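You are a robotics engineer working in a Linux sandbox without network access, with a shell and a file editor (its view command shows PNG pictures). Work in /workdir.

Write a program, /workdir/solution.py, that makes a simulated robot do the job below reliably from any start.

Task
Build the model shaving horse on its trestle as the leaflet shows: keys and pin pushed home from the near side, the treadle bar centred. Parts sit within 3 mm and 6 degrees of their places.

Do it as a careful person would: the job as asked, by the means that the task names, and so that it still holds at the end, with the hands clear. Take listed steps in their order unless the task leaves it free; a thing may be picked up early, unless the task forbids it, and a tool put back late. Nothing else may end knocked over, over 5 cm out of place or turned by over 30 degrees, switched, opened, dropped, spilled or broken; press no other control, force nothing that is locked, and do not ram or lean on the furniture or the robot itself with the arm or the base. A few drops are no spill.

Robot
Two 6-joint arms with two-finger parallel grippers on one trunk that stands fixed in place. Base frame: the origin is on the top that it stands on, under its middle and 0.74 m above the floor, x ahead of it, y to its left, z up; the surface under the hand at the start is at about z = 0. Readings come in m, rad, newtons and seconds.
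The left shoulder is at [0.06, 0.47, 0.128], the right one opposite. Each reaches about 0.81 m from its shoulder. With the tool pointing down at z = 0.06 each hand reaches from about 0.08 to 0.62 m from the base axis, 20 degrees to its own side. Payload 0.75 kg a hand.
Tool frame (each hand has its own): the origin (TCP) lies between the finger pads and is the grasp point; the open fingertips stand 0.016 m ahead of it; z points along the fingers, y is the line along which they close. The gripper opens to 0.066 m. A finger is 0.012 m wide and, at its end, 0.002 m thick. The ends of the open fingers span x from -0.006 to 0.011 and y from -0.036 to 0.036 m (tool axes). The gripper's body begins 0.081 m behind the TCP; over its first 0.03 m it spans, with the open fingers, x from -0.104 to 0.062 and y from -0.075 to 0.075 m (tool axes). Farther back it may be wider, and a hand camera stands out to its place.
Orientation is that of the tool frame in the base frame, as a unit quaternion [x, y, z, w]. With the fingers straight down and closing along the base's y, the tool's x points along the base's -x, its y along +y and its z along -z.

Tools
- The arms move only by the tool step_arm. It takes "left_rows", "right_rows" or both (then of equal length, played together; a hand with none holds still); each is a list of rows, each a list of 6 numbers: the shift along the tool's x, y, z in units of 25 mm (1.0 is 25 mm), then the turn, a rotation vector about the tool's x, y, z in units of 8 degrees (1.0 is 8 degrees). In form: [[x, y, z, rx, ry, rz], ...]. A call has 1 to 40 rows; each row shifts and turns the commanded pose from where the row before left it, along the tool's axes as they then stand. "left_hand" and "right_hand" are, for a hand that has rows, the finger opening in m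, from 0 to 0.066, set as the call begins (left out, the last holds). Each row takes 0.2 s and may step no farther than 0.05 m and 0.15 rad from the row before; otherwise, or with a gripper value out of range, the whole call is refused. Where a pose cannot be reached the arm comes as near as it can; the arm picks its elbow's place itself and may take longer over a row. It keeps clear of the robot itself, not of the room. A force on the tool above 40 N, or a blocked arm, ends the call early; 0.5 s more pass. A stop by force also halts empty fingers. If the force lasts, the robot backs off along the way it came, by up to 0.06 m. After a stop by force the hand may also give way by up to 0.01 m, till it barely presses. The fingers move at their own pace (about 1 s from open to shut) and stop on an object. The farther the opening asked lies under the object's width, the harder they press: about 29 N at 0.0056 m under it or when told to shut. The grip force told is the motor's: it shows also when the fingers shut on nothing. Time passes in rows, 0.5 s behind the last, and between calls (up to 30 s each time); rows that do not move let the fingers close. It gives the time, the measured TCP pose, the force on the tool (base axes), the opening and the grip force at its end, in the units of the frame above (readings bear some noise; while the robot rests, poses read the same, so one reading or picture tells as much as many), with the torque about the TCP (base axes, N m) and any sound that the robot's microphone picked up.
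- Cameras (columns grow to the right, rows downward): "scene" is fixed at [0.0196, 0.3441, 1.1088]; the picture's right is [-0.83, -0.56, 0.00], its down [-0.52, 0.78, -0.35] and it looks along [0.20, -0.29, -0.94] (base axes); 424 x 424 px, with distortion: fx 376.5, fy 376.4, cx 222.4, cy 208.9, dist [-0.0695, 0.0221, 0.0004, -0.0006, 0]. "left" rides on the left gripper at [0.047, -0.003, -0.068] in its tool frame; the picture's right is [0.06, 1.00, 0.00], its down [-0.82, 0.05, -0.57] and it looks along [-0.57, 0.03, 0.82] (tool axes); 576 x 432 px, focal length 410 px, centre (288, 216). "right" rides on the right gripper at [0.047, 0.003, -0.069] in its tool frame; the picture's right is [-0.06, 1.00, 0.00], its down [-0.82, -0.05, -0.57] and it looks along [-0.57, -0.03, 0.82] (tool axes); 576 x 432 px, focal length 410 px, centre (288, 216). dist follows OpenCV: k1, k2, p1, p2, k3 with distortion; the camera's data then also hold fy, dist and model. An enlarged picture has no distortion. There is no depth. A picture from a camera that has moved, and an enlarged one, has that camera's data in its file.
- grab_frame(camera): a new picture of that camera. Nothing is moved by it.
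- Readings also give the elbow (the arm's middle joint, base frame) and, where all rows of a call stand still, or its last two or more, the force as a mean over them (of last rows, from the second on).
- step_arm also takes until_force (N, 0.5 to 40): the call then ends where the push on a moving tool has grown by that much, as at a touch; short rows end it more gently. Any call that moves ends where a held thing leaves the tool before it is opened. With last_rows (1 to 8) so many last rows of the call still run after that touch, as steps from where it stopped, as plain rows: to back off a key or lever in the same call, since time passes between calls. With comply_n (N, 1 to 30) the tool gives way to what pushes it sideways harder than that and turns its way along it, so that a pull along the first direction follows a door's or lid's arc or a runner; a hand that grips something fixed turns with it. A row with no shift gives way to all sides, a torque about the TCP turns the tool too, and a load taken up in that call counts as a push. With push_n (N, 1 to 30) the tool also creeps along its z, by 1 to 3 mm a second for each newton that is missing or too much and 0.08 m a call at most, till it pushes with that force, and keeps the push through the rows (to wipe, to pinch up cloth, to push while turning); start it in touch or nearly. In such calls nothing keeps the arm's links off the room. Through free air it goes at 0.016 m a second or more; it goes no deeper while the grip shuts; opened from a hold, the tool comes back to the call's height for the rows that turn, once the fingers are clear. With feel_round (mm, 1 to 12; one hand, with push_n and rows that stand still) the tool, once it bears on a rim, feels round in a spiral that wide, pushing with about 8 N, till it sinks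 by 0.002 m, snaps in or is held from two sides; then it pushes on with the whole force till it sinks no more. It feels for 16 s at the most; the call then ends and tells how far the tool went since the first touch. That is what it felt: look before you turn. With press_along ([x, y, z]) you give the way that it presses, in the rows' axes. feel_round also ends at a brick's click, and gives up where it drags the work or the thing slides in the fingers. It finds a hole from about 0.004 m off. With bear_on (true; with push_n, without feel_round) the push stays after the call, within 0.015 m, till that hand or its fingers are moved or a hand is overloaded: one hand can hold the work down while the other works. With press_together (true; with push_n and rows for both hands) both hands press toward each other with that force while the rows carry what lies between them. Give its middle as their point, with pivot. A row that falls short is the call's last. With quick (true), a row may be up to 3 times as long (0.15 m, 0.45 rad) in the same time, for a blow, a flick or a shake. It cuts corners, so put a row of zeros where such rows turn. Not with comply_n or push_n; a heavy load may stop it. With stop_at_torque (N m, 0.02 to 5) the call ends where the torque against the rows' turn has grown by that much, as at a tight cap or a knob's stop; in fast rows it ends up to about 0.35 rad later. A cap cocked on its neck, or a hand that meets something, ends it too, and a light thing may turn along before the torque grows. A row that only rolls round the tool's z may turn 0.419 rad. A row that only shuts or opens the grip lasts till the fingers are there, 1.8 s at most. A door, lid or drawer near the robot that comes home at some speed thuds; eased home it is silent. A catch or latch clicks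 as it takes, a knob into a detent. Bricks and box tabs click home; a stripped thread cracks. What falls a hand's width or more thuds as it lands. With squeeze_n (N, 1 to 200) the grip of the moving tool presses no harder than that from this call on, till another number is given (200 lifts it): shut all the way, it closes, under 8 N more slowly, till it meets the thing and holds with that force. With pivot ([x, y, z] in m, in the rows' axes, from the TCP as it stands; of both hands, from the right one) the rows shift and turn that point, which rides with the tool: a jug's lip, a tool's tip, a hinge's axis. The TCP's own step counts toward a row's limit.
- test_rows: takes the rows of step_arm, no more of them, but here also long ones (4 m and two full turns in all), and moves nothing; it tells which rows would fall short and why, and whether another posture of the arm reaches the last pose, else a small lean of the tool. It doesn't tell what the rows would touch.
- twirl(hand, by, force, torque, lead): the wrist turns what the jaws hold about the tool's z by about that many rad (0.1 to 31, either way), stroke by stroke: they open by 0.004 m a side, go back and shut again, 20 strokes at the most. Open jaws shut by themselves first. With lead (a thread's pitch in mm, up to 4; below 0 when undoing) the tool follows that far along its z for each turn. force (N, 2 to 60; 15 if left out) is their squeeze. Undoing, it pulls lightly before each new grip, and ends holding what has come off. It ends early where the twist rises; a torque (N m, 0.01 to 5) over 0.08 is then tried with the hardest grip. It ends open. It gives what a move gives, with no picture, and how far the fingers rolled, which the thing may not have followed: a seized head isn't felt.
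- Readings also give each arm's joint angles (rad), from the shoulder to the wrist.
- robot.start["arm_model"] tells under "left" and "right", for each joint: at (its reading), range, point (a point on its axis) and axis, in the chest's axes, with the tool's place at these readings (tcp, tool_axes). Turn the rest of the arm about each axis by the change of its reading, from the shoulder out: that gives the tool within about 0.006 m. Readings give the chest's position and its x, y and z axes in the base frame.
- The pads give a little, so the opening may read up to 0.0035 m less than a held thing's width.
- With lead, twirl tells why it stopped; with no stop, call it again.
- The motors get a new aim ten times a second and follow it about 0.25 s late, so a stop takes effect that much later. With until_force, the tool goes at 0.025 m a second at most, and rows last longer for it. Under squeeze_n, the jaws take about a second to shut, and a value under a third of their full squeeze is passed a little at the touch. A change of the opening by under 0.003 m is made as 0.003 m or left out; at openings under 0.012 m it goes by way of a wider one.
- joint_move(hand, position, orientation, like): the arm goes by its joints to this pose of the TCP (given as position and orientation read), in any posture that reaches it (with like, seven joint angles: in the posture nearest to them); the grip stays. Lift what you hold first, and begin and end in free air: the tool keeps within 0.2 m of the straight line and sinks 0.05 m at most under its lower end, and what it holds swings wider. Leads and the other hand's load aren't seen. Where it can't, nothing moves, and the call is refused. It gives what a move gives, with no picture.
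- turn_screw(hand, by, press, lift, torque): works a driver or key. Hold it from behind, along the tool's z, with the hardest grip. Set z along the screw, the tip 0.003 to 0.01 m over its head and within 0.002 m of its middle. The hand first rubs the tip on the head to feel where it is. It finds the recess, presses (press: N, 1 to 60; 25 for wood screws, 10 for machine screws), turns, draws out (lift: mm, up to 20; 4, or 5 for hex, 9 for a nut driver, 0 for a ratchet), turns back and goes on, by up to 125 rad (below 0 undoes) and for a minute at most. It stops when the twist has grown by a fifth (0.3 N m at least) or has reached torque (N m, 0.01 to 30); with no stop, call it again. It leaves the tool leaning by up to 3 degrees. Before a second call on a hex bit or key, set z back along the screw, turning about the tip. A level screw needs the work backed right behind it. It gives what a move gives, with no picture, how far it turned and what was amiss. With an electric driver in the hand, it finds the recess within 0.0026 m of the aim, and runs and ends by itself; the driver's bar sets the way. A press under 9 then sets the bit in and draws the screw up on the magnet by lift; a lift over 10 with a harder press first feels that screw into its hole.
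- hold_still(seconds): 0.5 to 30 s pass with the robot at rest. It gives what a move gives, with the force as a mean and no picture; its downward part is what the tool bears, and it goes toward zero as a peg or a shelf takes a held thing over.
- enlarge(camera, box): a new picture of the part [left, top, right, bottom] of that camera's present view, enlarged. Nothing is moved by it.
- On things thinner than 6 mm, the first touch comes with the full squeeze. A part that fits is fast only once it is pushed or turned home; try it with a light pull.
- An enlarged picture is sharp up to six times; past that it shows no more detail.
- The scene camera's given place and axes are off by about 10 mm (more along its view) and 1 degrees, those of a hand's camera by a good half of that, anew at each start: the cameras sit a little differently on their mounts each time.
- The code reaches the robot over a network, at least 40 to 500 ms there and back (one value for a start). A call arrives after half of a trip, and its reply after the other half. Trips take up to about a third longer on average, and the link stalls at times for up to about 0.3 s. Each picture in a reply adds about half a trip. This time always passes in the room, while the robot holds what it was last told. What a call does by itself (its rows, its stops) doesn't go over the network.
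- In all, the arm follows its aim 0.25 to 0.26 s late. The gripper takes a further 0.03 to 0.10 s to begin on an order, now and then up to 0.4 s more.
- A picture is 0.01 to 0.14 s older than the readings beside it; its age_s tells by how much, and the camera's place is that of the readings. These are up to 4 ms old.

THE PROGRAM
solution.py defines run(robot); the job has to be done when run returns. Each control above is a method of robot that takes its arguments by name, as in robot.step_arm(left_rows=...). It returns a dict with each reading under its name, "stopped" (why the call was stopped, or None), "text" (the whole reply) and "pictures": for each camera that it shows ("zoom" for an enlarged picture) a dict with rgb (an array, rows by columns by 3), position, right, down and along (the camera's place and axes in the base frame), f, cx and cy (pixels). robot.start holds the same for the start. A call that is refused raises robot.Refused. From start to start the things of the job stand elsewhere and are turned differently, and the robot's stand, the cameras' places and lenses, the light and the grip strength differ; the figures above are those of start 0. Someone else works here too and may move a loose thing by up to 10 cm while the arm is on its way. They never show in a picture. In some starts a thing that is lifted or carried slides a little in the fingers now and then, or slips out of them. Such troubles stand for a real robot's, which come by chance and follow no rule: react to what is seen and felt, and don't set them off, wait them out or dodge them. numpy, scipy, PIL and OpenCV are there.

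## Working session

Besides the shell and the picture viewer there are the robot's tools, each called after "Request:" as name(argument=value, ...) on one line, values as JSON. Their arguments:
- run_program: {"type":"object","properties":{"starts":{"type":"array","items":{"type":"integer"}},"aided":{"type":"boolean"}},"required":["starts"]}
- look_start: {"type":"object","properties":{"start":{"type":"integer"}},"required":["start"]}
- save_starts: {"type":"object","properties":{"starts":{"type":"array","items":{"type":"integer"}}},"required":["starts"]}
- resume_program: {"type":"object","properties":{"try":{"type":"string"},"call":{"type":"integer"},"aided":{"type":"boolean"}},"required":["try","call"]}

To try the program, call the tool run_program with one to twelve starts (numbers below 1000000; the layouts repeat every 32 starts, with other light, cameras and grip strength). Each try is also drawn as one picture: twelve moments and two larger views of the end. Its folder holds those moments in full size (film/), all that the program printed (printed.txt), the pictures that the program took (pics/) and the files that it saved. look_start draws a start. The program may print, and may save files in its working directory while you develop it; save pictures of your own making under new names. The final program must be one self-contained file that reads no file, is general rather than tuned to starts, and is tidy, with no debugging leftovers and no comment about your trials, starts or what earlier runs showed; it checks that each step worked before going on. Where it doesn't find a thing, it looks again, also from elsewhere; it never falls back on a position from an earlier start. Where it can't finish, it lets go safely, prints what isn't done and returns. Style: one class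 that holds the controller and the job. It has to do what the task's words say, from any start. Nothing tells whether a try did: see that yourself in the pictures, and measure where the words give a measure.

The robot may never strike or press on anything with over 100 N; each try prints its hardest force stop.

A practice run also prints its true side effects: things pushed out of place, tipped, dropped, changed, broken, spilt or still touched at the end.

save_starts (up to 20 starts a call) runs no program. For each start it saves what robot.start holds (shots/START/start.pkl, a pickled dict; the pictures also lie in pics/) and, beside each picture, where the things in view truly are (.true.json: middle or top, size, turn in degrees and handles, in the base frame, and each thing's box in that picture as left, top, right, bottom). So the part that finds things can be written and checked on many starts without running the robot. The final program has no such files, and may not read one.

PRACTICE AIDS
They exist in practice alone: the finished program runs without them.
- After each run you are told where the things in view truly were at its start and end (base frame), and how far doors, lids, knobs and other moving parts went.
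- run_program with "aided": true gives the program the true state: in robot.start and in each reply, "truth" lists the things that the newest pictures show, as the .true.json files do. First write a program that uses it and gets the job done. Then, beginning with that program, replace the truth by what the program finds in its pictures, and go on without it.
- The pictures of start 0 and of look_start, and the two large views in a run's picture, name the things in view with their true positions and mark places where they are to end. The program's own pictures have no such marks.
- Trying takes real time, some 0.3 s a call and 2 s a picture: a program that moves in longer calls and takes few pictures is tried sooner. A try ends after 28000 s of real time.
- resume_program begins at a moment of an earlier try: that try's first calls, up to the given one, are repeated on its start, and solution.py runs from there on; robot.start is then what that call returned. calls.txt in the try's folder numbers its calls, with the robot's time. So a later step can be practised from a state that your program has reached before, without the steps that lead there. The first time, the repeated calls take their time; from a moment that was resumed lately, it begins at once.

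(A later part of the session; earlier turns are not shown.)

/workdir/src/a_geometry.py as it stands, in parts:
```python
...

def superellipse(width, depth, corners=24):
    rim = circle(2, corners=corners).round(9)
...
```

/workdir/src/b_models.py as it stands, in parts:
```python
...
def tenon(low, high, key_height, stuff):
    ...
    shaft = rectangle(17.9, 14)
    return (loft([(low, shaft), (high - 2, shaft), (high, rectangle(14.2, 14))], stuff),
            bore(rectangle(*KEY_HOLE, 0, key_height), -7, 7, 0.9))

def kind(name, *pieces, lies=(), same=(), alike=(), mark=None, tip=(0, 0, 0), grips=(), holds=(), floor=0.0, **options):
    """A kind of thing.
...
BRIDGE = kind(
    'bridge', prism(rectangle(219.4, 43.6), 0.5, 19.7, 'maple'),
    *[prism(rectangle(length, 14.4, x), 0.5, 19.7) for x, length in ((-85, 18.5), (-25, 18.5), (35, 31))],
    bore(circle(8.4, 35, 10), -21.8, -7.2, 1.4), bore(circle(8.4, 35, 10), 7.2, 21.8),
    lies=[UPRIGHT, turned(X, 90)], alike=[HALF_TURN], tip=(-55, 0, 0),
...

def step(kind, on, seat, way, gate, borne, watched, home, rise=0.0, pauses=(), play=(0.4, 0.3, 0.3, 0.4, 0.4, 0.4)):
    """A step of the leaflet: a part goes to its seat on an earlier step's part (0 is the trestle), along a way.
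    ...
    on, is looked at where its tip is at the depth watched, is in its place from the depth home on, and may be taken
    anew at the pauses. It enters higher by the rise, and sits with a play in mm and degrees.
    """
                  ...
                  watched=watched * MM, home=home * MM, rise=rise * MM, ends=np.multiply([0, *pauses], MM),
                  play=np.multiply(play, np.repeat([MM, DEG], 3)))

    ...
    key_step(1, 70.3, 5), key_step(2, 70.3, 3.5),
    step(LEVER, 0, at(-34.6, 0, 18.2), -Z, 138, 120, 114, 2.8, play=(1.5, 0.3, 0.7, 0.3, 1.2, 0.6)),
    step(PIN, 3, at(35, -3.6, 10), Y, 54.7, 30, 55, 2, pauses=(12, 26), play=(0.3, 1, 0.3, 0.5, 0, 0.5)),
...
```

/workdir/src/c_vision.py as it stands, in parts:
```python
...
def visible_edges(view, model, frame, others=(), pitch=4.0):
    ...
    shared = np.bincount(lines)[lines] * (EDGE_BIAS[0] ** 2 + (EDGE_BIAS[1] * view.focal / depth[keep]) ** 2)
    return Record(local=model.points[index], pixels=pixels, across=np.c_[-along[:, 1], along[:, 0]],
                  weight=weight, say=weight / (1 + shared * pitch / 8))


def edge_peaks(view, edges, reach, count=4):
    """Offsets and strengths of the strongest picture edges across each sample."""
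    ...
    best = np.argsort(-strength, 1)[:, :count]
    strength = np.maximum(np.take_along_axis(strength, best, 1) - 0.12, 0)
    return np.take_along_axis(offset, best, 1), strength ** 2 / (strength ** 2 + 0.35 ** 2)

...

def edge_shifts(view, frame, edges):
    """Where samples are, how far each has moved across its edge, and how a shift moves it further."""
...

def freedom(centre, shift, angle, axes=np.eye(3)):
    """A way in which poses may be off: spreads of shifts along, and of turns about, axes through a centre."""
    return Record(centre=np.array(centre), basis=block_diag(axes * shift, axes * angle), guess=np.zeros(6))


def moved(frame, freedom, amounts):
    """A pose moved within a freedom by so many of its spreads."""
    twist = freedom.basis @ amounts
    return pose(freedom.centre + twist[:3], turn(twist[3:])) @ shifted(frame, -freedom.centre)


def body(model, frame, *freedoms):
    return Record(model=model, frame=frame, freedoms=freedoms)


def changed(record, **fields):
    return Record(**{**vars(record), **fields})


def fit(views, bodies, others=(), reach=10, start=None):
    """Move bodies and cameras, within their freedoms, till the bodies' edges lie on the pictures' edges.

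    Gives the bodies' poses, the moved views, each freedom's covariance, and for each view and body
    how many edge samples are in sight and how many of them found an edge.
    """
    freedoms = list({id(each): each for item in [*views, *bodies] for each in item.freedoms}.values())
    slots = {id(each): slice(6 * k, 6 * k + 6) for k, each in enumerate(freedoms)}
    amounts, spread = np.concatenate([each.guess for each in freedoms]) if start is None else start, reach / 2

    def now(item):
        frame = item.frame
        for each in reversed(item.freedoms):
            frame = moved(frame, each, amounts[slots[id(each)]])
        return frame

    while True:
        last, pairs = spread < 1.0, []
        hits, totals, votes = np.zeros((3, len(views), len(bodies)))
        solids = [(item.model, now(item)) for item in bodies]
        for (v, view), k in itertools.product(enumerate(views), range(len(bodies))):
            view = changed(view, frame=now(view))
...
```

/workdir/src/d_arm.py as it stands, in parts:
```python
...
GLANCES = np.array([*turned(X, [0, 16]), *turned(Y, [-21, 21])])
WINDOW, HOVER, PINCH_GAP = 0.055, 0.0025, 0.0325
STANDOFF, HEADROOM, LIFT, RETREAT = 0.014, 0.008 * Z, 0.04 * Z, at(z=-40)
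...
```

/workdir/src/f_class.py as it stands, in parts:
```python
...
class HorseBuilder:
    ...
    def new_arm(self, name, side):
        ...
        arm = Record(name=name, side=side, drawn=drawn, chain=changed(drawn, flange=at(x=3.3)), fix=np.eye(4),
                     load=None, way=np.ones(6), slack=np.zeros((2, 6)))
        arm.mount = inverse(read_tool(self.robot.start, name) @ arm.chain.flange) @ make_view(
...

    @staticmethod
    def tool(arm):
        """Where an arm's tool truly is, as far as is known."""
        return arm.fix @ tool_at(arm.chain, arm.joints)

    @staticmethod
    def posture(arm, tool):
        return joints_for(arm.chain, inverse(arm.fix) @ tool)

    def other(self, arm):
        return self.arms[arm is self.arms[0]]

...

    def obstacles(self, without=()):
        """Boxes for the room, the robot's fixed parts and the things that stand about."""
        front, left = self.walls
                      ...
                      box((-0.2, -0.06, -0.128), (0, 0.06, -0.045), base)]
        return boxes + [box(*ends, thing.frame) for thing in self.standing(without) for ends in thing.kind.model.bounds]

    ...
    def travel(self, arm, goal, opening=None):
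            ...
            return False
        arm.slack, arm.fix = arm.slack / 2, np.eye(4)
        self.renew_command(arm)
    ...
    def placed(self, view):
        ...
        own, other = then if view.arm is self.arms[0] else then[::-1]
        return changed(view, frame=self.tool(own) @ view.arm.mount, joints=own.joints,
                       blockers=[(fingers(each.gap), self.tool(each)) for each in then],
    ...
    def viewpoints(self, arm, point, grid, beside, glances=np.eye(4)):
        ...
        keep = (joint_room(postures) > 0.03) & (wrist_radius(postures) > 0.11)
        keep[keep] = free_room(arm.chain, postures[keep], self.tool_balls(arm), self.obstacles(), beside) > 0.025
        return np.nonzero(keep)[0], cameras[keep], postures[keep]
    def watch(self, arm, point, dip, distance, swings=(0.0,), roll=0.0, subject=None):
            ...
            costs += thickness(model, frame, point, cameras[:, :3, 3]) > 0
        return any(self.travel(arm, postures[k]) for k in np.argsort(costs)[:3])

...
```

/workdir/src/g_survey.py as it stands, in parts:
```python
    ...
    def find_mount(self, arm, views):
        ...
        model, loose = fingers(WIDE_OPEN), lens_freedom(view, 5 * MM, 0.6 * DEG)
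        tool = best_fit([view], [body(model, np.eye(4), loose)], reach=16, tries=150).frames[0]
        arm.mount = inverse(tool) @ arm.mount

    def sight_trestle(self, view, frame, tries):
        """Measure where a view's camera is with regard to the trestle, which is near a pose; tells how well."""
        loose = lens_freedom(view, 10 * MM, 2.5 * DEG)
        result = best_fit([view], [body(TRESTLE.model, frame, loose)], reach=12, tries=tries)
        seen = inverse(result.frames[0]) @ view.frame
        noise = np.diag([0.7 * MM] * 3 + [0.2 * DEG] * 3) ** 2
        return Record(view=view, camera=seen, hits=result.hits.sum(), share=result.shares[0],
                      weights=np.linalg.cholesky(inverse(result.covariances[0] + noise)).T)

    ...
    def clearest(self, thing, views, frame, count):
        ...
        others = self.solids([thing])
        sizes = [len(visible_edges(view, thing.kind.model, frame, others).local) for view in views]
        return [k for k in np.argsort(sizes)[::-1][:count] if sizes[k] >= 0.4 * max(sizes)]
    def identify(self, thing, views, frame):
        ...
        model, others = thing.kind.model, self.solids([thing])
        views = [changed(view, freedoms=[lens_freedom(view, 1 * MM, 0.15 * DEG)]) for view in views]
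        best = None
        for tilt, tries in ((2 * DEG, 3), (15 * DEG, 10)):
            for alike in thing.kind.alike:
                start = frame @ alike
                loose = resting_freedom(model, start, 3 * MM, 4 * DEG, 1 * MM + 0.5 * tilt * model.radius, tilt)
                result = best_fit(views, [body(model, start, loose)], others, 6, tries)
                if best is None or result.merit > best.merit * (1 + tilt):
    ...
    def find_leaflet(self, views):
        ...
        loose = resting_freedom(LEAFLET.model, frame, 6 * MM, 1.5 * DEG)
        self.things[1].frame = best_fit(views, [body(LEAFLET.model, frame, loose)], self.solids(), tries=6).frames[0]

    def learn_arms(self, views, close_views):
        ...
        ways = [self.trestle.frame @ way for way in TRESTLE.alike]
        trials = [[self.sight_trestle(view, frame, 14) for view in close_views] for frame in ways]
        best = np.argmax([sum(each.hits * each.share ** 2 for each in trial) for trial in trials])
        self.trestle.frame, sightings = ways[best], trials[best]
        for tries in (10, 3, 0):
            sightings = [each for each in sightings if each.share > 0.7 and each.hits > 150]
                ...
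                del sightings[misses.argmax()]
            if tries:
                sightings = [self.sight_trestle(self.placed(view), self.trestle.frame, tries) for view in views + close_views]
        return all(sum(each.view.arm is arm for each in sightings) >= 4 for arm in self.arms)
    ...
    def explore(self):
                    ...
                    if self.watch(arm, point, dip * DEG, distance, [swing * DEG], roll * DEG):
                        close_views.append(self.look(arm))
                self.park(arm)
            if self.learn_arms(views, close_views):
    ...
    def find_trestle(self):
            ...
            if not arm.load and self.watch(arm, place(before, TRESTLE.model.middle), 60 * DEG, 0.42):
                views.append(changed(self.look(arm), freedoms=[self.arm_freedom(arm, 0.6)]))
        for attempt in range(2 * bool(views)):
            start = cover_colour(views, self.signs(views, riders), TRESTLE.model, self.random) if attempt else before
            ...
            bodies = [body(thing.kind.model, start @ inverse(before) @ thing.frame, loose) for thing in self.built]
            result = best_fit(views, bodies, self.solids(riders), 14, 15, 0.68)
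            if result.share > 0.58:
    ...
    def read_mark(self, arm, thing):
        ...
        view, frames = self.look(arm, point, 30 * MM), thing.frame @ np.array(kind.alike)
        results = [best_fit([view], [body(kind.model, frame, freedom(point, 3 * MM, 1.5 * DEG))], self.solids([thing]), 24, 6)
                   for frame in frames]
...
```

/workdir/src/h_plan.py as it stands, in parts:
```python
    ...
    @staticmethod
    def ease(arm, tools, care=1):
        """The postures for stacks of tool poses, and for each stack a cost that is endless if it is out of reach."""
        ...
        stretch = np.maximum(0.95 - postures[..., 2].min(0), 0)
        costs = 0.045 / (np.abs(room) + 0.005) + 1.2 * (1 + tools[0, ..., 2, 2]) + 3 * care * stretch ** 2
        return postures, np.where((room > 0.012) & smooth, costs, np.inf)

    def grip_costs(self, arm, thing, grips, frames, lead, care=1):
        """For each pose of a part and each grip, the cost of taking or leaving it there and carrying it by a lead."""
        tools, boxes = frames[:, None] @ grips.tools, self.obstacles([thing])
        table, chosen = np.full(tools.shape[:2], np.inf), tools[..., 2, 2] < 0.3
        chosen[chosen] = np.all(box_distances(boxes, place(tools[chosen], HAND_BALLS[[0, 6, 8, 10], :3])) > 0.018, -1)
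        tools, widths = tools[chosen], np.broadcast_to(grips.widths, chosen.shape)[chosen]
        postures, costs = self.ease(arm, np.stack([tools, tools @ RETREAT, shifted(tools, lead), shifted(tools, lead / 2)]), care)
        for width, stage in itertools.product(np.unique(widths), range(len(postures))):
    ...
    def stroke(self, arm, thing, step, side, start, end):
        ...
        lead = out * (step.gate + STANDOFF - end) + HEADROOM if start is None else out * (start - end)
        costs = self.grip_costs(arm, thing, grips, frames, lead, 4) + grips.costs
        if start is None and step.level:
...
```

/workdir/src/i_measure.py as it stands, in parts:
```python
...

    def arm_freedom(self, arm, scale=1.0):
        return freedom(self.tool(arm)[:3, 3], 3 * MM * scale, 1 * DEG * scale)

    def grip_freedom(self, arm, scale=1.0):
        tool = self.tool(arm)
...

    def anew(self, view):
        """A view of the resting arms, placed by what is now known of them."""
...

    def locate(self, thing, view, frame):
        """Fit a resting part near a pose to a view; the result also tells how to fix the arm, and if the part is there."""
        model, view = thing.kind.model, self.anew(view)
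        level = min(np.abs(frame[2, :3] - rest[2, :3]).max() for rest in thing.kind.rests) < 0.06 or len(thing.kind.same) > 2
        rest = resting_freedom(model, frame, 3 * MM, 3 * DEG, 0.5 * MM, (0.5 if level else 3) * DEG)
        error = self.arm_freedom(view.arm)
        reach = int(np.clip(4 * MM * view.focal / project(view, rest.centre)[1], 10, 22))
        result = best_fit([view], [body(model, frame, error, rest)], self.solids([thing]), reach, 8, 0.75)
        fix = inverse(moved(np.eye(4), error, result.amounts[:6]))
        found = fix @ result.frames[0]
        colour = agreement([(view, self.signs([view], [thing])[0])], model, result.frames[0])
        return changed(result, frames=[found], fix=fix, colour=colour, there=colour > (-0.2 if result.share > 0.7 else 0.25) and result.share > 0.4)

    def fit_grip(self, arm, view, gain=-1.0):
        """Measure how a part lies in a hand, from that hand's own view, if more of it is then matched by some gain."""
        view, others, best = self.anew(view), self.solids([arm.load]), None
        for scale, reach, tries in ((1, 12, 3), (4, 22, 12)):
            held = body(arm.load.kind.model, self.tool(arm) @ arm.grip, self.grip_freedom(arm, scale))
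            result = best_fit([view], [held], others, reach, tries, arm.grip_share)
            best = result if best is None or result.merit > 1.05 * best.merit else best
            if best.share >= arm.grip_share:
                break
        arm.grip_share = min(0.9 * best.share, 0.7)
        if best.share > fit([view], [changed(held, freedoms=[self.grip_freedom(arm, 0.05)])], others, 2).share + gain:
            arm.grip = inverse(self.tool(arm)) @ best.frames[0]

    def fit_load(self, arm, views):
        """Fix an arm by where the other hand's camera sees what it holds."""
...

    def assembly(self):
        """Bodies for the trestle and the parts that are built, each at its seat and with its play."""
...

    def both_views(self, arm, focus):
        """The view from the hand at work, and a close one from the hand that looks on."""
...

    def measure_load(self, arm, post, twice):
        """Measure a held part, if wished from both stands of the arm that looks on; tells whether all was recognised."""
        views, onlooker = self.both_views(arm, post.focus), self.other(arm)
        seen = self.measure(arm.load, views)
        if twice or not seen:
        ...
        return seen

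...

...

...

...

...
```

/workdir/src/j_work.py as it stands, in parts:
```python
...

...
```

```bash
cd /workdir && rm -rf /tmp/src_034 && cp -r src /tmp/src_034 && python3 - <<'E'
import sys; sys.path.insert(0,'dev')
from ed import *
sub('c_vision','''def edge_peaks(view, edges, reach, count=4):''','''def edge_strength(slope):
    return 1 - 1 / (1 + (np.maximum(slope - 0.12, 0) / 0.35) ** 2)


def edge_maps(view):
    """For each of eight bearings, how near each pixel is to a picture edge that runs across that bearing."""
    right, down = (cv2.Sobel(view.tone, -1, *order, scale=0.25) for order in ((1, 0), (0, 1)))
    xx, xy, yy = (cv2.GaussianBlur(np.einsum('ijk,ijk->ij', *pair), (0, 0), 1) for pair in ((right, right), (right, down), (down, down)))
    strength, doubled = edge_strength(np.sqrt(xx + yy)), np.arctan2(2 * xy, xx - yy)
    return np.array([cv2.GaussianBlur(cv2.dilate(strength * np.exp(5 * np.cos(doubled - k * np.pi / 4) - 5), np.ones((3, 3))), (0, 0), 1.5)
                     for k in range(8)])


def edge_peaks(view, edges, reach, count=4):''')
sub('c_vision','''    strength = np.maximum(np.take_along_axis(strength, best, 1) - 0.12, 0)
    return np.take_along_axis(offset, best, 1), strength ** 2 / (strength ** 2 + 0.35 ** 2)''','''    return np.take_along_axis(offset, best, 1), edge_strength(np.take_along_axis(strength, best, 1))''')
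sub('c_vision','return Record(local=model.points[index], pixels=pixels,','return Record(points=points, pixels=pixels,')
between('c_vision','def edge_shifts(',None,'''def freedom(centre, shift, angle, axes=np.eye(3)):
    """A way in which poses may be off: spreads of shifts along, and of turns about, axes through a centre.

    Its amounts, counted in those spreads, are how far they are taken to be off.
    """
    return Record(centre=np.array(centre), basis=block_diag(axes * shift, axes * angle), amounts=np.zeros(6))


def moved(frame, *freedoms):
    for each in reversed(freedoms):
        twist = each.basis @ each.amounts
        frame = pose(each.centre + twist[:3], turn(twist[3:])) @ shifted(frame, -each.centre)
    return frame


def freedoms_of(items):
    return list({id(each): each for item in items for each in item.freedoms}.values())


def set_amounts(freedoms, amounts):
    for each, six in zip(freedoms, amounts.reshape(-1, 6)):
        each.amounts = six


def body(model, frame, *freedoms):
    return Record(model=model, frame=frame, freedoms=freedoms)


def changed(record, **fields):
    return Record(**{**vars(record), **fields})


def pixel_rates(view, points, freedom):
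    """How the pixels of points move with a freedom's amounts."""
    pixels, depth = project(view, points)
    axes, slant = view.frame[:3, :3].T, (pixels - view.centre) / view.focal
    pull = (axes[:2] - slant[:, :, None] * axes[2]) * (view.focal / depth)[:, None, None]
    return np.concatenate([pull, np.cross((points - freedom.centre)[:, None], pull)], 2) @ freedom.basis


def moving_edges(views, bodies, others, free, pitch, reach):
    """The edge samples of bodies in views that the free freedoms move, with their rates and the picture edges near them."""
    solids, samples = [(item.model, moved(item.frame, *item.freedoms)) for item in bodies], []
    for (v, view), (k, item) in itertools.product(enumerate(views), enumerate(bodies)):
        signs = [(id(each) in map(id, item.freedoms)) - (id(each) in map(id, view.freedoms)) for each in free]
        view = changed(view, frame=moved(view.frame, *view.freedoms))
        edges = any(signs) and visible_edges(view, *solids[k], [*others, *solids[:k], *solids[k + 1:]], pitch)
        if edges and len(edges.points):
            edges.rates = np.concatenate([sign * pixel_rates(view, edges.points, each) if sign else np.zeros((len(edges.points), 2, 6))
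                                          for sign, each in zip(signs, free)], 2)
            edges.rows = np.einsum('ni,nij->nj', edges.across, edges.rates)
            edges.view, edges.body = np.outer([v, k], np.ones(len(edges.points), int))
            edges.offsets, edges.strengths = edge_peaks(view, edges, reach)
            samples.append(vars(edges))
    return Record(**{name: np.concatenate([each[name] for each in samples]) for name in samples[0]}) if samples else None


def fit(views, bodies, others=(), free=None, spread=2.5):
    """Move bodies and cameras, within their freedoms or the free ones, till the bodies' edges lie on the pictures' edges.

    Gives the bodies' poses, how many edge samples of each body found an edge in each view, and which share that is.
    """
    free = free or freedoms_of([*views, *bodies])
    amounts, last = np.concatenate([each.amounts for each in free]), False
    information, (hits, totals), votes = np.eye(len(amounts)), np.zeros((2, len(views), len(bodies))), 0.0
    while not last:
        edges, start, last = moving_edges(views, bodies, others, free, 4, int(2 * spread) + 2), amounts, spread < 1
        if edges is None:
            break
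        for _ in range(6):
            misses = edges.offsets - (edges.rows @ (amounts - start))[:, None]
            likely = edges.strengths * np.exp(-0.5 * (misses / spread) ** 2)
            likely *= edges.say[:, None] / (likely.sum(1, keepdims=True) + 0.25) * 0.3 / spread ** 2
            information = np.eye(len(amounts)) + edges.rows.T @ (edges.rows * likely.sum(1)[:, None])
            amounts = amounts + np.linalg.solve(information, edges.rows.T @ np.sum(likely * misses, 1) - amounts)
            spread = max(0.8, spread * 0.9)
        set_amounts(free, amounts)
        if last:
            found = np.max(edges.strengths * np.exp(-0.5 * (misses / 1.2) ** 2), 1)
            np.add.at(hits, (edges.view, edges.body), edges.weight * found)
            np.add.at(totals, (edges.view, edges.body), edges.weight)
            votes = np.sqrt(edges.weight * edges.say) @ found
    share = hits.sum() / max(totals.sum(), 5)
    return Record(frames=[moved(item.frame, *item.freedoms) for item in bodies], amounts=amounts, information=information,
                  hits=hits, shares=hits.sum(0) / np.maximum(totals.sum(0), 5), share=share,
                  merit=1.6 * votes * share - 0.25 * amounts @ amounts)


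def promising_starts(views, edges, first, count):
    """Some unlike amounts, found by climbing from many at random, for which edge samples come near like picture edges."""
    random, maps = np.random.default_rng(1), np.array([edge_maps(view) for view in views])
    layers = 8 * edges.view + np.round(np.arctan2(*edges.across.T[::-1]) * 8 / np.pi).astype(int) % 8
    votes, wide = np.sqrt(edges.weight * edges.say), np.abs(edges.rates).max((0, 1)) > 2.5
    rows, rates = edges.rows[:, wide], edges.rates[:, :, wide].astype(np.float32)
    stride = inverse(np.linalg.cholesky(rows.T @ (rows * votes[:, None]) / votes.sum() / 2 ** 2 + 6 * np.eye(wide.sum())))

    def scores(steps):
        x, y = (np.clip(steps.astype(np.float32) @ rates[:, k].T + edges.pixels[:, k].astype(np.float32) + 0.5, 0,
                        maps.shape[3 - k] - 1).astype(np.int32) for k in (0, 1))
        return maps.ravel()[(layers * maps.shape[2] + y) * maps.shape[3] + x] @ votes - 0.15 * np.sum((first[wide] + steps) ** 2, -1)

    steps = random.normal(size=(600 * count, wide.sum())) * random.uniform(0.3, 1.6, (600 * count, 1))
    steps = steps[np.argsort(-scores(steps))[:10 * count]]
    for size in (1.5, 1.2, 1, 0.7, 0.5, 0.3):
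        brood = steps[:, None] + size * random.normal(size=(len(steps), 24, wide.sum())) @ stride * np.linspace(0, 1.5, 24)[:, None]
        steps = brood[np.arange(len(steps)), scores(brood).argmax(1)]
    starts = [first]
    for step in steps[np.argsort(-scores(steps))]:
        start = first + step @ np.eye(len(first))[wide]
        if len(starts) <= count and all(np.abs(edges.rows @ (start - other)).max() > 4 for other in starts):
            starts.append(start)
    return starts


def best_fit(views, bodies, others=(), free=None, count=3):
    """The best of a fit from where things are taken to be and of fits from some promising places round about."""
    free = free or freedoms_of([*views, *bodies])
    edges, first, results = moving_edges(views, bodies, others, free, 7, 1), np.concatenate([each.amounts for each in free]), []
    for start in promising_starts(views, edges, first, count) if edges else [first]:
        set_amounts(free, start)
        results.append(fit(views, bodies, others, free))
    best = max(results, key=lambda result: result.merit)
    set_amounts(free, best.amounts)
    return best
''')
sub('c_vision','weight=weight, say=weight / (1 + shared * pitch / 8))','weight=weight, say=weight / (1 + shared * pitch / 8))')
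# survey
sub('g_survey','[body(model, np.eye(4), loose)], reach=16, tries=150)','[body(model, np.eye(4), loose)], count=12)')
sub('g_survey','def sight_trestle(self, view, frame, tries):','def sight_trestle(self, view, frame, count):')
sub('g_survey','[body(TRESTLE.model, frame, loose)], reach=12, tries=tries)','[body(TRESTLE.model, frame, loose)], count=count)')
sub('g_survey','''        noise = np.diag([0.7 * MM] * 3 + [0.2 * DEG] * 3) ** 2
''','''        covariance = loose.basis @ inverse(result.information) @ loose.basis.T + np.diag([0.7 * MM] * 3 + [0.2 * DEG] * 3) ** 2
''')
sub('g_survey','inverse(result.covariances[0] + noise)','inverse(covariance)')
sub('g_survey','frame, others).local)','frame, others).points)')
sub('g_survey','''        views = [changed(view, freedoms=[lens_freedom(view, 1 * MM, 0.15 * DEG)]) for view in views]
        best = None
        for tilt, tries in ((2 * DEG, 3), (15 * DEG, 10)):
            for alike in thing.kind.alike:
                start = frame @ alike
''','''        best = None
        for tilt, count in ((2 * DEG, 1), (15 * DEG, 3)):
            for alike in thing.kind.alike:
                start = frame @ alike
                views = [changed(view, freedoms=[lens_freedom(view, 1 * MM, 0.15 * DEG)]) for view in views]
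''')
sub('g_survey','others, 6, tries)','others, count=count)')
sub('g_survey','self.solids(), tries=6)','self.solids())')
sub('g_survey','self.sight_trestle(view, frame, 14)','self.sight_trestle(view, frame, 5)')
sub('g_survey','for tries in (10, 3, 0):','for count in (3, 1, 0):')
sub('g_survey','''            if tries:
                sightings = [self.sight_trestle(self.placed(view), self.trestle.frame, tries)''','''            if count:
                sightings = [self.sight_trestle(self.placed(view), self.trestle.frame, count)''')
sub('g_survey','''                views.append(changed(self.look(arm), freedoms=[self.arm_freedom(arm, 0.6)]))
''','''                views.append(self.look(arm))
''')
sub('g_survey','''            result = best_fit(views, bodies, self.solids(riders), 14, 15, 0.68)''','''            result = best_fit([self.unsure(view, 0.6) for view in views], bodies, self.solids(riders), count=5)''')
sub('g_survey','self.solids([thing]), 24, 6)','self.solids([thing]))')
# measuring
between('i_measure','    def arm_freedom','    def grip_freedom','''    @staticmethod
    def unsure(view, scale=1.0):
        """A view whose camera may be off by as much as its arm may."""
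        return changed(view, freedoms=[freedom(view.tool[:3, 3], 3 * MM * view.doubt * scale, 1 * DEG * view.doubt * scale)])

    @staticmethod
    def adopt(view):
        """Fix an arm by how far its camera was found to be off."""
        view.arm.fix, view.arm.doubt = moved(view.fix, *view.freedoms), TRACKED

''')
between('i_measure','    def anew(','    def assembly(','''    def locate(self, thing, view, frame):
        """Fit a resting part near a pose to a view; the result also holds the fitted view, and tells if the part is there."""
        model, view = thing.kind.model, self.unsure(view)
        level = min(np.abs(frame[2, :3] - rest[2, :3]).max() for rest in thing.kind.rests) < 0.06 or len(thing.kind.same) > 2
        rest = resting_freedom(model, frame, 3 * MM, 3 * DEG, 0.5 * MM, (0.5 if level else 3) * DEG)
        result = best_fit([view], [body(model, frame, rest)], self.solids([thing]))
        fitted = changed(view, frame=moved(view.frame, *view.freedoms))
        colour = agreement([(fitted, self.signs([fitted], [thing])[0])], model, result.frames[0])
        return changed(result, view=view, colour=colour, there=colour > (-0.2 if result.share > 0.7 else 0.25) and result.share > 0.4)

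    def fit_grip(self, arm, view, gain=-1.0):
        """Measure how a part lies in a hand, from that hand's own view, if more of it is then matched by some gain."""
        others, best = self.solids([arm.load]), None

        def held(scale):
            return [body(arm.load.kind.model, view.tool @ arm.grip, self.grip_freedom(arm, scale))]

        for scale, count in ((1, 2), (4, 6)):
            result = best_fit([view], held(scale), others, count=count)
            best = result if best is None or result.merit > 1.05 * best.merit else best
            if best.share >= arm.grip_share:
                break
        arm.grip_share = min(0.9 * best.share, 0.7)
        if best.share > fit([view], held(0.05), others, spread=0.9).share + gain:
            arm.grip = inverse(view.tool) @ best.frames[0]

''')
between('i_measure','    def assembly(','    def both_views(','''    def assembly(self, scale):
        """Bodies for the trestle, which may have moved, and the parts that are built, each at its seat and with its play."""
        frame = self.trestle.frame
        bodies = {0: body(TRESTLE.model, frame, resting_freedom(TRESTLE.model, frame, 1 * MM * scale, 0.3 * DEG * scale))}
        for number, step in enumerate(LEAFLET_STEPS, 1):
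            if self.in_place(number):
                part, parent = self.parts[number], bodies[step.on]
                frame = parent.frame @ step.seat @ step.kind.same[part.stroke.home]
                last = parent.frame @ inverse(self.parts[step.on].frame) @ part.frame
                play = freedom((frame @ step.pivot)[:3, 3], step.play[:3], step.play[3:], parent.frame[:3, :3])
                play.amounts = np.clip(np.linalg.pinv(play.basis) @ twist_between(frame @ step.pivot, last @ step.pivot), -3, 3)
                bodies[number] = body(step.kind.model, frame, *parent.freedoms, play)
        return list(bodies.values())

    def fit_cameras(self, views, bodies, others):
        """Fit the cameras of views, one after the other, to what is built; tells whether all recognised it."""
        return all([best_fit(views[:k + 1], bodies, others, freedoms_of([view, *bodies])).hits[-1].sum() > 25
                    for k, view in enumerate(views)])

    def measure(self, thing, views):
        """Fit the arms, what is built and a part that is held or in its hole to views; tells whether all was recognised.

        The first view is from the hand at work.
        """
        arm, bodies = views[0].arm, self.assembly(max(view.doubt for view in views))
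        views = [self.unsure(view) for view in views]
        if arm.load:
            self.fit_grip(arm, views[0], 0.1)
        if not self.fit_cameras(views[bool(arm.load):], bodies, self.solids(self.built)):
            return False
        others = self.solids(self.built + [thing] * bool(arm.load))
        if arm.load:
            slip = self.grip_freedom(arm, 0.6 if thing.depth > thing.stroke.step.gate - 10 * MM else 0.3)
            bodies.append(body(thing.kind.model, views[0].tool @ arm.grip, *views[0].freedoms, slip))
            best_fit(views, bodies, others, bodies[-1].freedoms, 4)
        result = fit(views, bodies, others)
        if min(result.share, result.shares[-1] if arm.load else 1) < 0.4:
            return False
        for view in views:
            self.adopt(view)
        for each, frame in zip([*self.built, thing], result.frames):
            each.frame = frame
        if arm.load:
            arm.grip = inverse(self.tool(arm)) @ thing.frame
        return bool(arm.load) or self.find_depth(thing, [changed(view, frame=moved(view.frame, *view.freedoms)) for view in views])

    def find_depth(self, thing, views):
        """Slide a part along its hole, to where views show it; tells whether they do."""
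        step, others, results = thing.stroke.step, self.solids([thing]), []
        play = np.maximum(2 * step.play, np.r_[step.way ** 2 * 5 * MM, 0, 0, 0])
        for depth in [thing.depth, *np.arange(0, step.borne + 10 * MM, 14 * MM)]:
            frame = self.on_way(thing.stroke, depth, 0.0)
            loose = freedom(place(frame, step.kind.model.middle), play[:3], play[3:], self.parts[step.on].frame[:3, :3])
            views = [changed(view, freedoms=[lens_freedom(view, 0.2 * MM, 0.05 * DEG)]) for view in views]
            results.append(best_fit(views, [body(step.kind.model, frame, loose)], others, count=2))
            results[-1].depth = self.depth_of(thing.stroke, results[-1].frames[0])
        best = max(results, key=lambda each: each.merit - min(abs(each.depth - thing.depth) / (4 * MM), 3) - 9 * (each.depth < -6 * MM))
        if best.share > 0.45:
            thing.frame, thing.depth = best.frames[0], best.depth
        return best.share > 0.45

''')
between('i_measure','    def measure_load(','    def examine(','''    def measure_load(self, arm, post, twice):
        """Measure a held part, if wished or needed from both stands of the arm that looks on; tells whether all was recognised."""
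        onlooker, arm.doubt = self.other(arm), max(arm.doubt, 0.7 * twice)
        views = self.both_views(arm, post.focus)
        if not twice and self.measure(arm.load, views):
            return True
        post.stands.reverse()
        if self.travel(onlooker, post.stands[0]):
            views.append(self.look(onlooker, post.focus, WINDOW))
        return any(self.measure(arm.load, chosen) for chosen in (views, views[::2], views[:2]) if len(chosen) > 1)

''')
between('i_measure','    def insight(',None,'''    def insight(self, view, thing, frame, focus):
        """How much a view tells of a part at a pose with regard to what is built, as information on a twist at the focus."""
        scene = [(thing.kind.model, frame), *[(each.kind.model, each.frame) for each in self.built]]
        others, sums = self.solids([thing, *self.built]), np.zeros((2, 6, 6)) + np.eye(6) / (5 * MM) ** 2
        for k, (model, frame) in enumerate(scene):
            edges = visible_edges(view, model, frame, [*scene[:k], *scene[k + 1:], *others], 12)
            rows = np.einsum('ni,nij->nj', edges.across, pixel_rates(view, edges.points, freedom(focus, 1, 20)))
            sums[min(k, 1)] += rows.T @ (rows * (edges.weight * edges.say)[:, None]) / 2
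        sight = focus - view.frame[:3, 3]
        bias = block_diag(np.outer(sight, sight) * 0.015 ** 2, -skew(unit(sight)) @ skew(unit(sight)) * (0.35 * MM) ** 2)
        return inverse(inverse(sums).sum(0) + bias + np.eye(6) * (0.1 * MM) ** 2)

    def look_on(self, worker, thing, focus, poses):
        """Choose two stands from which the free arm's camera best shows a held part meet its place, and go to one.

        They keep clear of the part's poses. Gives the point watched and the stands, or None.
        """
        arm, tools = self.other(worker), poses @ inverse(worker.grip)
        postures = np.r_[joints_for(worker.chain, np.r_[tools, tools[-1:] @ RETREAT]), worker.joints[None]]
        centres, radii = self.balls(worker, postures[np.isfinite(postures).all(1)])
        grid = np.array(list(itertools.product(np.arange(0, 360, 15) * DEG, np.array([3, 12, 24, 38, 55]) * DEG,
                                               (0.17, 0.23, 0.31, 0.42), np.arange(-150, 181, 30) * DEG)))
        numbers, cameras, stands = self.viewpoints(arm, focus, grid, (centres.reshape(-1, 3), np.tile(radii, len(centres))), GLANCES)
        costs = (2 * grid[numbers, 2] + 0.02 / joint_room(stands) - 2 * np.sum(cameras[:, :3, 2] * unit(focus - cameras[:, :3, 3]), 1)
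                 + thing.failures * self.random.uniform(0, 0.3, len(numbers)))
        order = np.argsort(costs)
        order = order[np.unique(numbers[order] // 48, return_index=True)[1]]
        lens, gains = lens_of(self.robot.start['pictures'][arm.name]), np.zeros((2, len(order), 6, 6))
        for (stage, frame), (slot, k) in itertools.product(enumerate(poses[1:]), enumerate(order)):
            view = Record(frame=cameras[k], balls=arm_balls(worker.chain, postures[1 + stage], HAND_BALLS),
                          blockers=[(fingers(worker.gap), tools[1 + stage]), (fingers(WIDE_OPEN), cameras[k] @ inverse(arm.mount))], **lens)
            view.focal = grid[numbers[k], 2] * lens['centre'][1] / WINDOW
            view.centre = 2 * view.centre - project(view, focus)[0]
            gains[stage, slot] = self.insight(view, thing, frame, focus)
        costs, stands = costs[order], stands[order]
        both = gains[:, :, None] + gains[:, None] + np.eye(6) / (3 * MM) ** 2
        costs = (np.tensordot([0.7, 0.3], np.log(np.trace(inverse(both), axis1=-2, axis2=-1)), 1) + (costs + costs[:, None]) / 2
                 + 0.03 * np.abs(stands - stands[:, None]).sum(2))
        for _ in range(4 * bool(len(order))):
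            first, second = np.unravel_index(costs.argmin(), costs.shape)
            if self.travel(arm, stands[first], WIDE_OPEN):
                return Record(focus=focus, stands=list(stands[[first, second]]))
            costs[first] = costs[:, first] = np.inf
        return None
''')
sub('f_class','load=None, way=np.ones(6),','doubt=1.0, load=None, way=np.ones(6),')
sub('f_class','arm.slack, arm.fix = arm.slack / 2, np.eye(4)','arm.slack, arm.fix, arm.doubt = arm.slack / 2, np.eye(4), 1.0')
sub('f_class','frame=self.tool(own) @ view.arm.mount, joints=own.joints,','frame=self.tool(own) @ view.arm.mount, tool=self.tool(own), joints=own.joints, fix=own.fix, doubt=own.doubt,')
sub('f_class','''        keep[keep] = free_room(arm.chain, postures[keep], self.tool_balls(arm), self.obstacles(), beside) > 0.025''','''        balls = np.r_[self.tool_balls(arm), finger_balls(WIDE_OPEN)]
        keep[keep] = free_room(arm.chain, postures[keep], balls, self.obstacles(), beside) > 0.025''')
sub('f_class','return any(self.travel(arm, postures[k]) for k in np.argsort(costs)[:3])','return any(self.travel(arm, postures[k], WIDE_OPEN) for k in np.argsort(costs)[:3])')
sub('d_arm','WINDOW, HOVER, PINCH_GAP = 0.055, 0.0025, 0.0325','WINDOW, HOVER, PINCH_GAP, TRACKED = 0.055, 0.0025, 0.0325, 0.25')
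sub('j_work','''            return self.fit_camera(view, thing)
        result = self.locate(thing, view, thing.frame)
        if result.there:
            thing.frame, arm.fix = result.frames[0], result.fix @ arm.fix
''','''            return self.measure(thing, [view])
        result = self.locate(thing, view, thing.frame)
        if result.there:
            thing.frame = result.frames[0]
            self.adopt(result.view)
''')
sub('j_work','''        ready = (post and self.fit_camera(self.look(self.other(arm), focus, WINDOW))
                 and (thing.depth < np.inf or self.travel(arm, joints_for(arm.chain, first[0] @ inverse(arm.grip)))))
''','''        ready = post and (thing.depth < np.inf or self.travel(arm, joints_for(arm.chain, first[0] @ inverse(arm.grip))))
''')
sub('j_work','''            self.park(arm)
        else:
            first = [self''','''            if not (self.park(arm) or self.holds(arm)):
                return None
        else:
            first = [self''')
sub('j_work','twice = post.spread > 0.8 * MM or (stalls > 1 and goal == np.inf)','twice = goal == np.inf and start > step.gate - 3 * MM')
# models
sub('b_models','(high, rectangle(14.2, 14))','(high, rectangle(14.2, 12.6))')
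sub('b_models',"""    'bridge', prism(rectangle(219.4, 43.6), 0.5, 19.7, 'maple'),
    *[prism(rectangle(length, 14.4, x), 0.5, 19.7) for x, length in ((-85, 18.5), (-25, 18.5), (35, 31))],
""","""    'bridge', prism(cut_corners(rectangle(220, 43.6), 1.4), 0.5, 19.7, 'maple'),
    *[prism(rectangle(18.5, 14.4, x), 0.5, 19.7) for x in (-85, -25)], slot(31, 35, 0.5, 19.7),
""")
sub('b_models','''def kind(name,''','''def slot(length, x, low, high):
    """A slot for the lever, with ends that are bevelled at the top."""
    return loft([(low, rectangle(length, 14.4, x)), (high - 2, rectangle(length, 14.4, x)), (high, rectangle(length + 4, 14.4, x))])


def kind(name,''')
sub('a_geometry','''def superellipse(''','''def cut_corners(outline, by):
    return np.stack([outline + by * unit(np.roll(outline, way, 0) - outline) for way in (1, -1)], 1).reshape(-1, 2)


def superellipse(''')
sub('b_models','pauses=(), play=(0.4, 0.3, 0.3, 0.4, 0.4, 0.4)):','pauses=(), play=(0.4, 0.3, 0.3, 0.4, 0.4, 0.4), pivot=None):')
sub('b_models','and sits with a play in mm and degrees.','and sits with a play, in mm and degrees, about its\n    middle or a pivot.')
sub('b_models','play=np.multiply(play, np.repeat([MM, DEG], 3)))','play=np.multiply(play, np.repeat([MM, DEG], 3)), pivot=pose(kind.model.middle) if pivot is None else pivot)')
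sub('b_models','play=(1.5, 0.3, 0.7, 0.3, 1.2, 0.6))','play=(1.2, 0.3, 0.7, 0.3, 2.5, 0.6), pivot=at(z=128))')
# planning against the parts' seats
sub('f_class','''    def obstacles(self, without=()):
        """Boxes for the room, the robot's fixed parts and the things that stand about."""''','''    def obstacles(self, without=(), snug=False):
        """Boxes for the room, the robot's fixed parts and the things that stand about; snug has the built ones on their seats."""''')
sub('f_class','''        return boxes + [box(*ends, thing.frame) for thing in self.standing(without) for ends in thing.kind.model.bounds]''','''        for thing in self.standing(without):
            seated = snug and thing.state == 'built' and thing is not self.trestle
            frame = self.homes(thing.stroke.step)[thing.stroke.home] if seated else thing.frame
            boxes += [box(*ends, frame) for ends in thing.kind.model.bounds]
        return boxes''')
sub('h_plan','def grip_costs(self, arm, thing, grips, frames, lead, care=1):','def grip_costs(self, arm, thing, grips, frames, lead, fitting=False):')
sub('h_plan','self.obstacles([thing])\n        table','self.obstacles([thing], fitting)\n        table')
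sub('h_plan','lead / 2)]), care)','lead / 2)]), fitting)')
sub('h_plan','frames, lead, 4)','frames, lead, True)')
sub('h_plan','def ease(arm, tools, care=1):','def ease(arm, tools, fitting=False):')
sub('h_plan','3 * care * stretch','(12 if fitting else 3) * stretch')
E
grep -n "\.local\|edge_shifts\|\.guess\|anew\|arm_freedom" src/*.py
cat >> dev/st.py <<'E'
def upgrade(e,args):
    """Old corpus records -> present fields."""
    for a in e.arms: a.doubt=getattr(a,'doubt',1.0 if np.allclose(a.fix,np.eye(4)) else TRACKED)
    def up(v):
        for a in v.arms: a.doubt=getattr(a,'doubt',1.0 if np.allclose(a.fix,np.eye(4)) else TRACKED)
        return e.placed(toned(v))
    return up
E
cat > dev/ev.py <<'E'
"""Evaluate measure() on the corpus, from the recorded state with fixes forgotten (RESET=1) or as recorded."""
import sys,time; from cor import *
np.set_printoptions(precision=1)
run,a,b=sys.argv[1],int(sys.argv[2]),int(sys.argv[3]); want=os.environ.get('N','')
out=[]
for n,e,args,truth in records(run,a,b):
    thing=args[0]; vs=list(args[1][:1])+list(args[2] if len(args)>2 else [])+list(args[1][1:])
    if want and str(len(vs)) not in want: continue
    if thing.kind.name.split()[-1] not in os.environ.get('K',thing.kind.name): continue
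    up=upgrade(e,args)
    if os.environ.get('RESET'):
        for v in vs:
            for x in v.arms: x.fix,x.doubt=np.eye(4),1.0
        for x in e.arms: x.fix=np.eye(4)
    vs=[up(v) for v in vs]; t=time.time(); ok=e.measure(thing,vs); r=err(e,thing,truth)
    out.append(f"{n}{thing.kind.name[:2]}{len(vs)}{'' if thing.state=='held' else 'c'}{'' if ok else '!'}{r}{time.time()-t:.0f}s".replace('  ',' ').replace('[ ','[').replace(' ]',']'))
print(run,' '.join(out))
E
cd dev; RESET=1 N=3 K=bridge timeout 500 python3 ev.py 034_start96 0 490 & RESET=1 N=3 K=head timeout 500 python3 ev.py 034_start98 1070 1300; wait
```

```text
src/b_models.py:105:    anew at the pauses. It enters higher by the rise, and sits with a play, in mm and degrees, about its
src/g_survey.py:178:        """Measure anew where the trestle stands, with all that is on it; tells whether it was recognised."""
src/h_plan.py:113:        """The arm and grip to take a loose part with, and its stroke if it need not be laid down and taken anew."""
034_start96 331br3[0.6 -0.8 -0.8]1s 338br3[1.3 0.3 -0.5]1s 343br3[0.8 -0.6 -0.5]1s 356br3[0.9 0. -1.]1s 361br3[0.8 -0.1 -0.1]1s 366br3[1.6 -0.7 -0.1]1s 373br3[1. -0.5 -0.2]1s 382br3[1.8 -1.2 -0.3]1s 389br3[0.6 -0.6 -0.1]1s 394br3[1. -1.4 -0.5]1s 399br3[0.2 -0.2 -0.7]1s 416br3[0.4 -1.2 0.]1s 423br3[1.1 0.3 -0.1]1s
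034_start98 1083he3[-1.4 1.  0.3]2s 1098he3[-1.3 2.1 0.4]2s 1113he3[-1.7 1.2 -0.2]2s 1128he3[-1.3 3.  1.1]2s 1135he3[-1.7 1.2 0.4]2s 1148he3[-1.8 3.1 0.6]2s 1156he3[-1.9 1.3 0.8]2s 1170he3[-2.  3.5 0.9]2s 1185he3[-1.4 1.5 0.1]2s 1198he3[-1.1 3.6 1.]2s 1213he3[-1.6 0.4 -0.1]2s 1227he3[-1.3 3.1 1.7]2s 1237he3[-1.9 2.2 0.8]2s 1248he3[-1.7 2.6 0.7]2s 1255he3[-1.8 0.5 0.1]2s 1268he3[-1.3 2.8 1.5]2s 1280he3[-1.4 0.3 0.6]2s 1289he3[-0.6 2.9 1.1]2s 1296he3[-2.  1.6 0.4]2s
```

```bash
cd /workdir && cat > dev/sh.py <<'E'
"""sh.py run n1 n2..: overlays of measure() on corpus records."""
import sys; from cor import *
np.set_printoptions(precision=1)
run=sys.argv[1]; ims=[]; L={}
f0=G['fit']
def fit(views,bodies,others=(),*a,**k):
    r=f0(views,bodies,others,*a,**k)
    if not a and not k: L['x']=([changed(v,frame=moved(v.frame,*v.freedoms)) for v in views],[(b.model,f) for b,f in zip(bodies,r.frames)],others,r)
    return r
G['fit']=fit
for n in map(int,sys.argv[2:]):
  for n,e,args,truth in records(run,n,n):
    thing=args[0]; vs=list(args[1][:1])+list(args[2] if len(args)>2 else [])+list(args[1][1:]); up=upgrade(e,args)
    if os.environ.get('RESET'):
        for v in vs:
            for x in v.arms: x.fix,x.doubt=np.eye(4),1.0
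    vs=[up(v) for v in vs]; ok=e.measure(thing,vs); V,items,o,r=L['x']
    if thing.state!='held': items=items+[(thing.kind.model,thing.frame)]; o=e.solids(e.built+[thing])
    print(n,ok,err(e,thing,truth),r.shares,r.hits.round(),'\n',r.amounts.reshape(-1,6))
    ims+=[overlay(v,items,o) for v in V[int(os.environ.get('FROM',0)):]]
show(ims,int(os.environ.get('COLS',len(V)-int(os.environ.get('FROM',0)))))
E
cd dev; FROM=1 RESET=1 python3 sh.py 034_start98 1170 1185 | head -18; python3 -c "
import cv2; i=cv2.imread('/tmp/m.png'); cv2.imwrite('/tmp/m.png',cv2.resize(i,None,fx=1.4,fy=1.4))"
```

```text
1170 True [-2.   3.5  0.9] [0.2 0.  0.2 0.4 0.  0.4 0.4 0.5 0.4 0.8] [[  0.   0.   0.   0.   0.   0.   0.   0.   0. 271.]
 [ 44.   0.   2.  41.   0.   1.  34.  17.   2.   0.]
 [ 34.   0.   0.  65.   0.  15. 116.  19.   0.  93.]] 
 [[ 0.2  0.2  1.4  0.1  0.2 -0.5]
 [-0.1 -1.1  0.6  0.1  0.4  0.2]
 [ 0.6 -0.5 -0.1 -0.1  0.3 -1. ]
 [-0.2  0.5  0.   0.   0.   0.7]
 [ 0.   0.   0.   0.   0.   0. ]
 [ 0.  -0.2  0.2  0.2 -0.1  0. ]
 [-0.3  0.8 -1.3 -0.7  0.  -0.5]
 [ 0.   0.   0.   0.   0.   0. ]
 [-0.1 -1.1  0.3  0.3  0.   0.2]
 [-1.2 -0.8  0.4  0.4 -1.3 -0.1]
 [ 0.2 -0.5  0.4  0.5  0.  -0.6]
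 [-0.2 -0.  -0.1 -0.1  0.   0.2]
 [-0.  -0.   0.  -0.   0.   0.1]]
1185 True [-1.4  1.5  0.1] [0.9 0.  0.2 0.6 0.  0.5 0.5 0.6 0.  0.7] [[  0.   0.   0.   0.   0.   0.   0.   0.   0. 263.]
 [  0.   0.   1.   1.   0.   5.  18.   0.   0.   8.]
```

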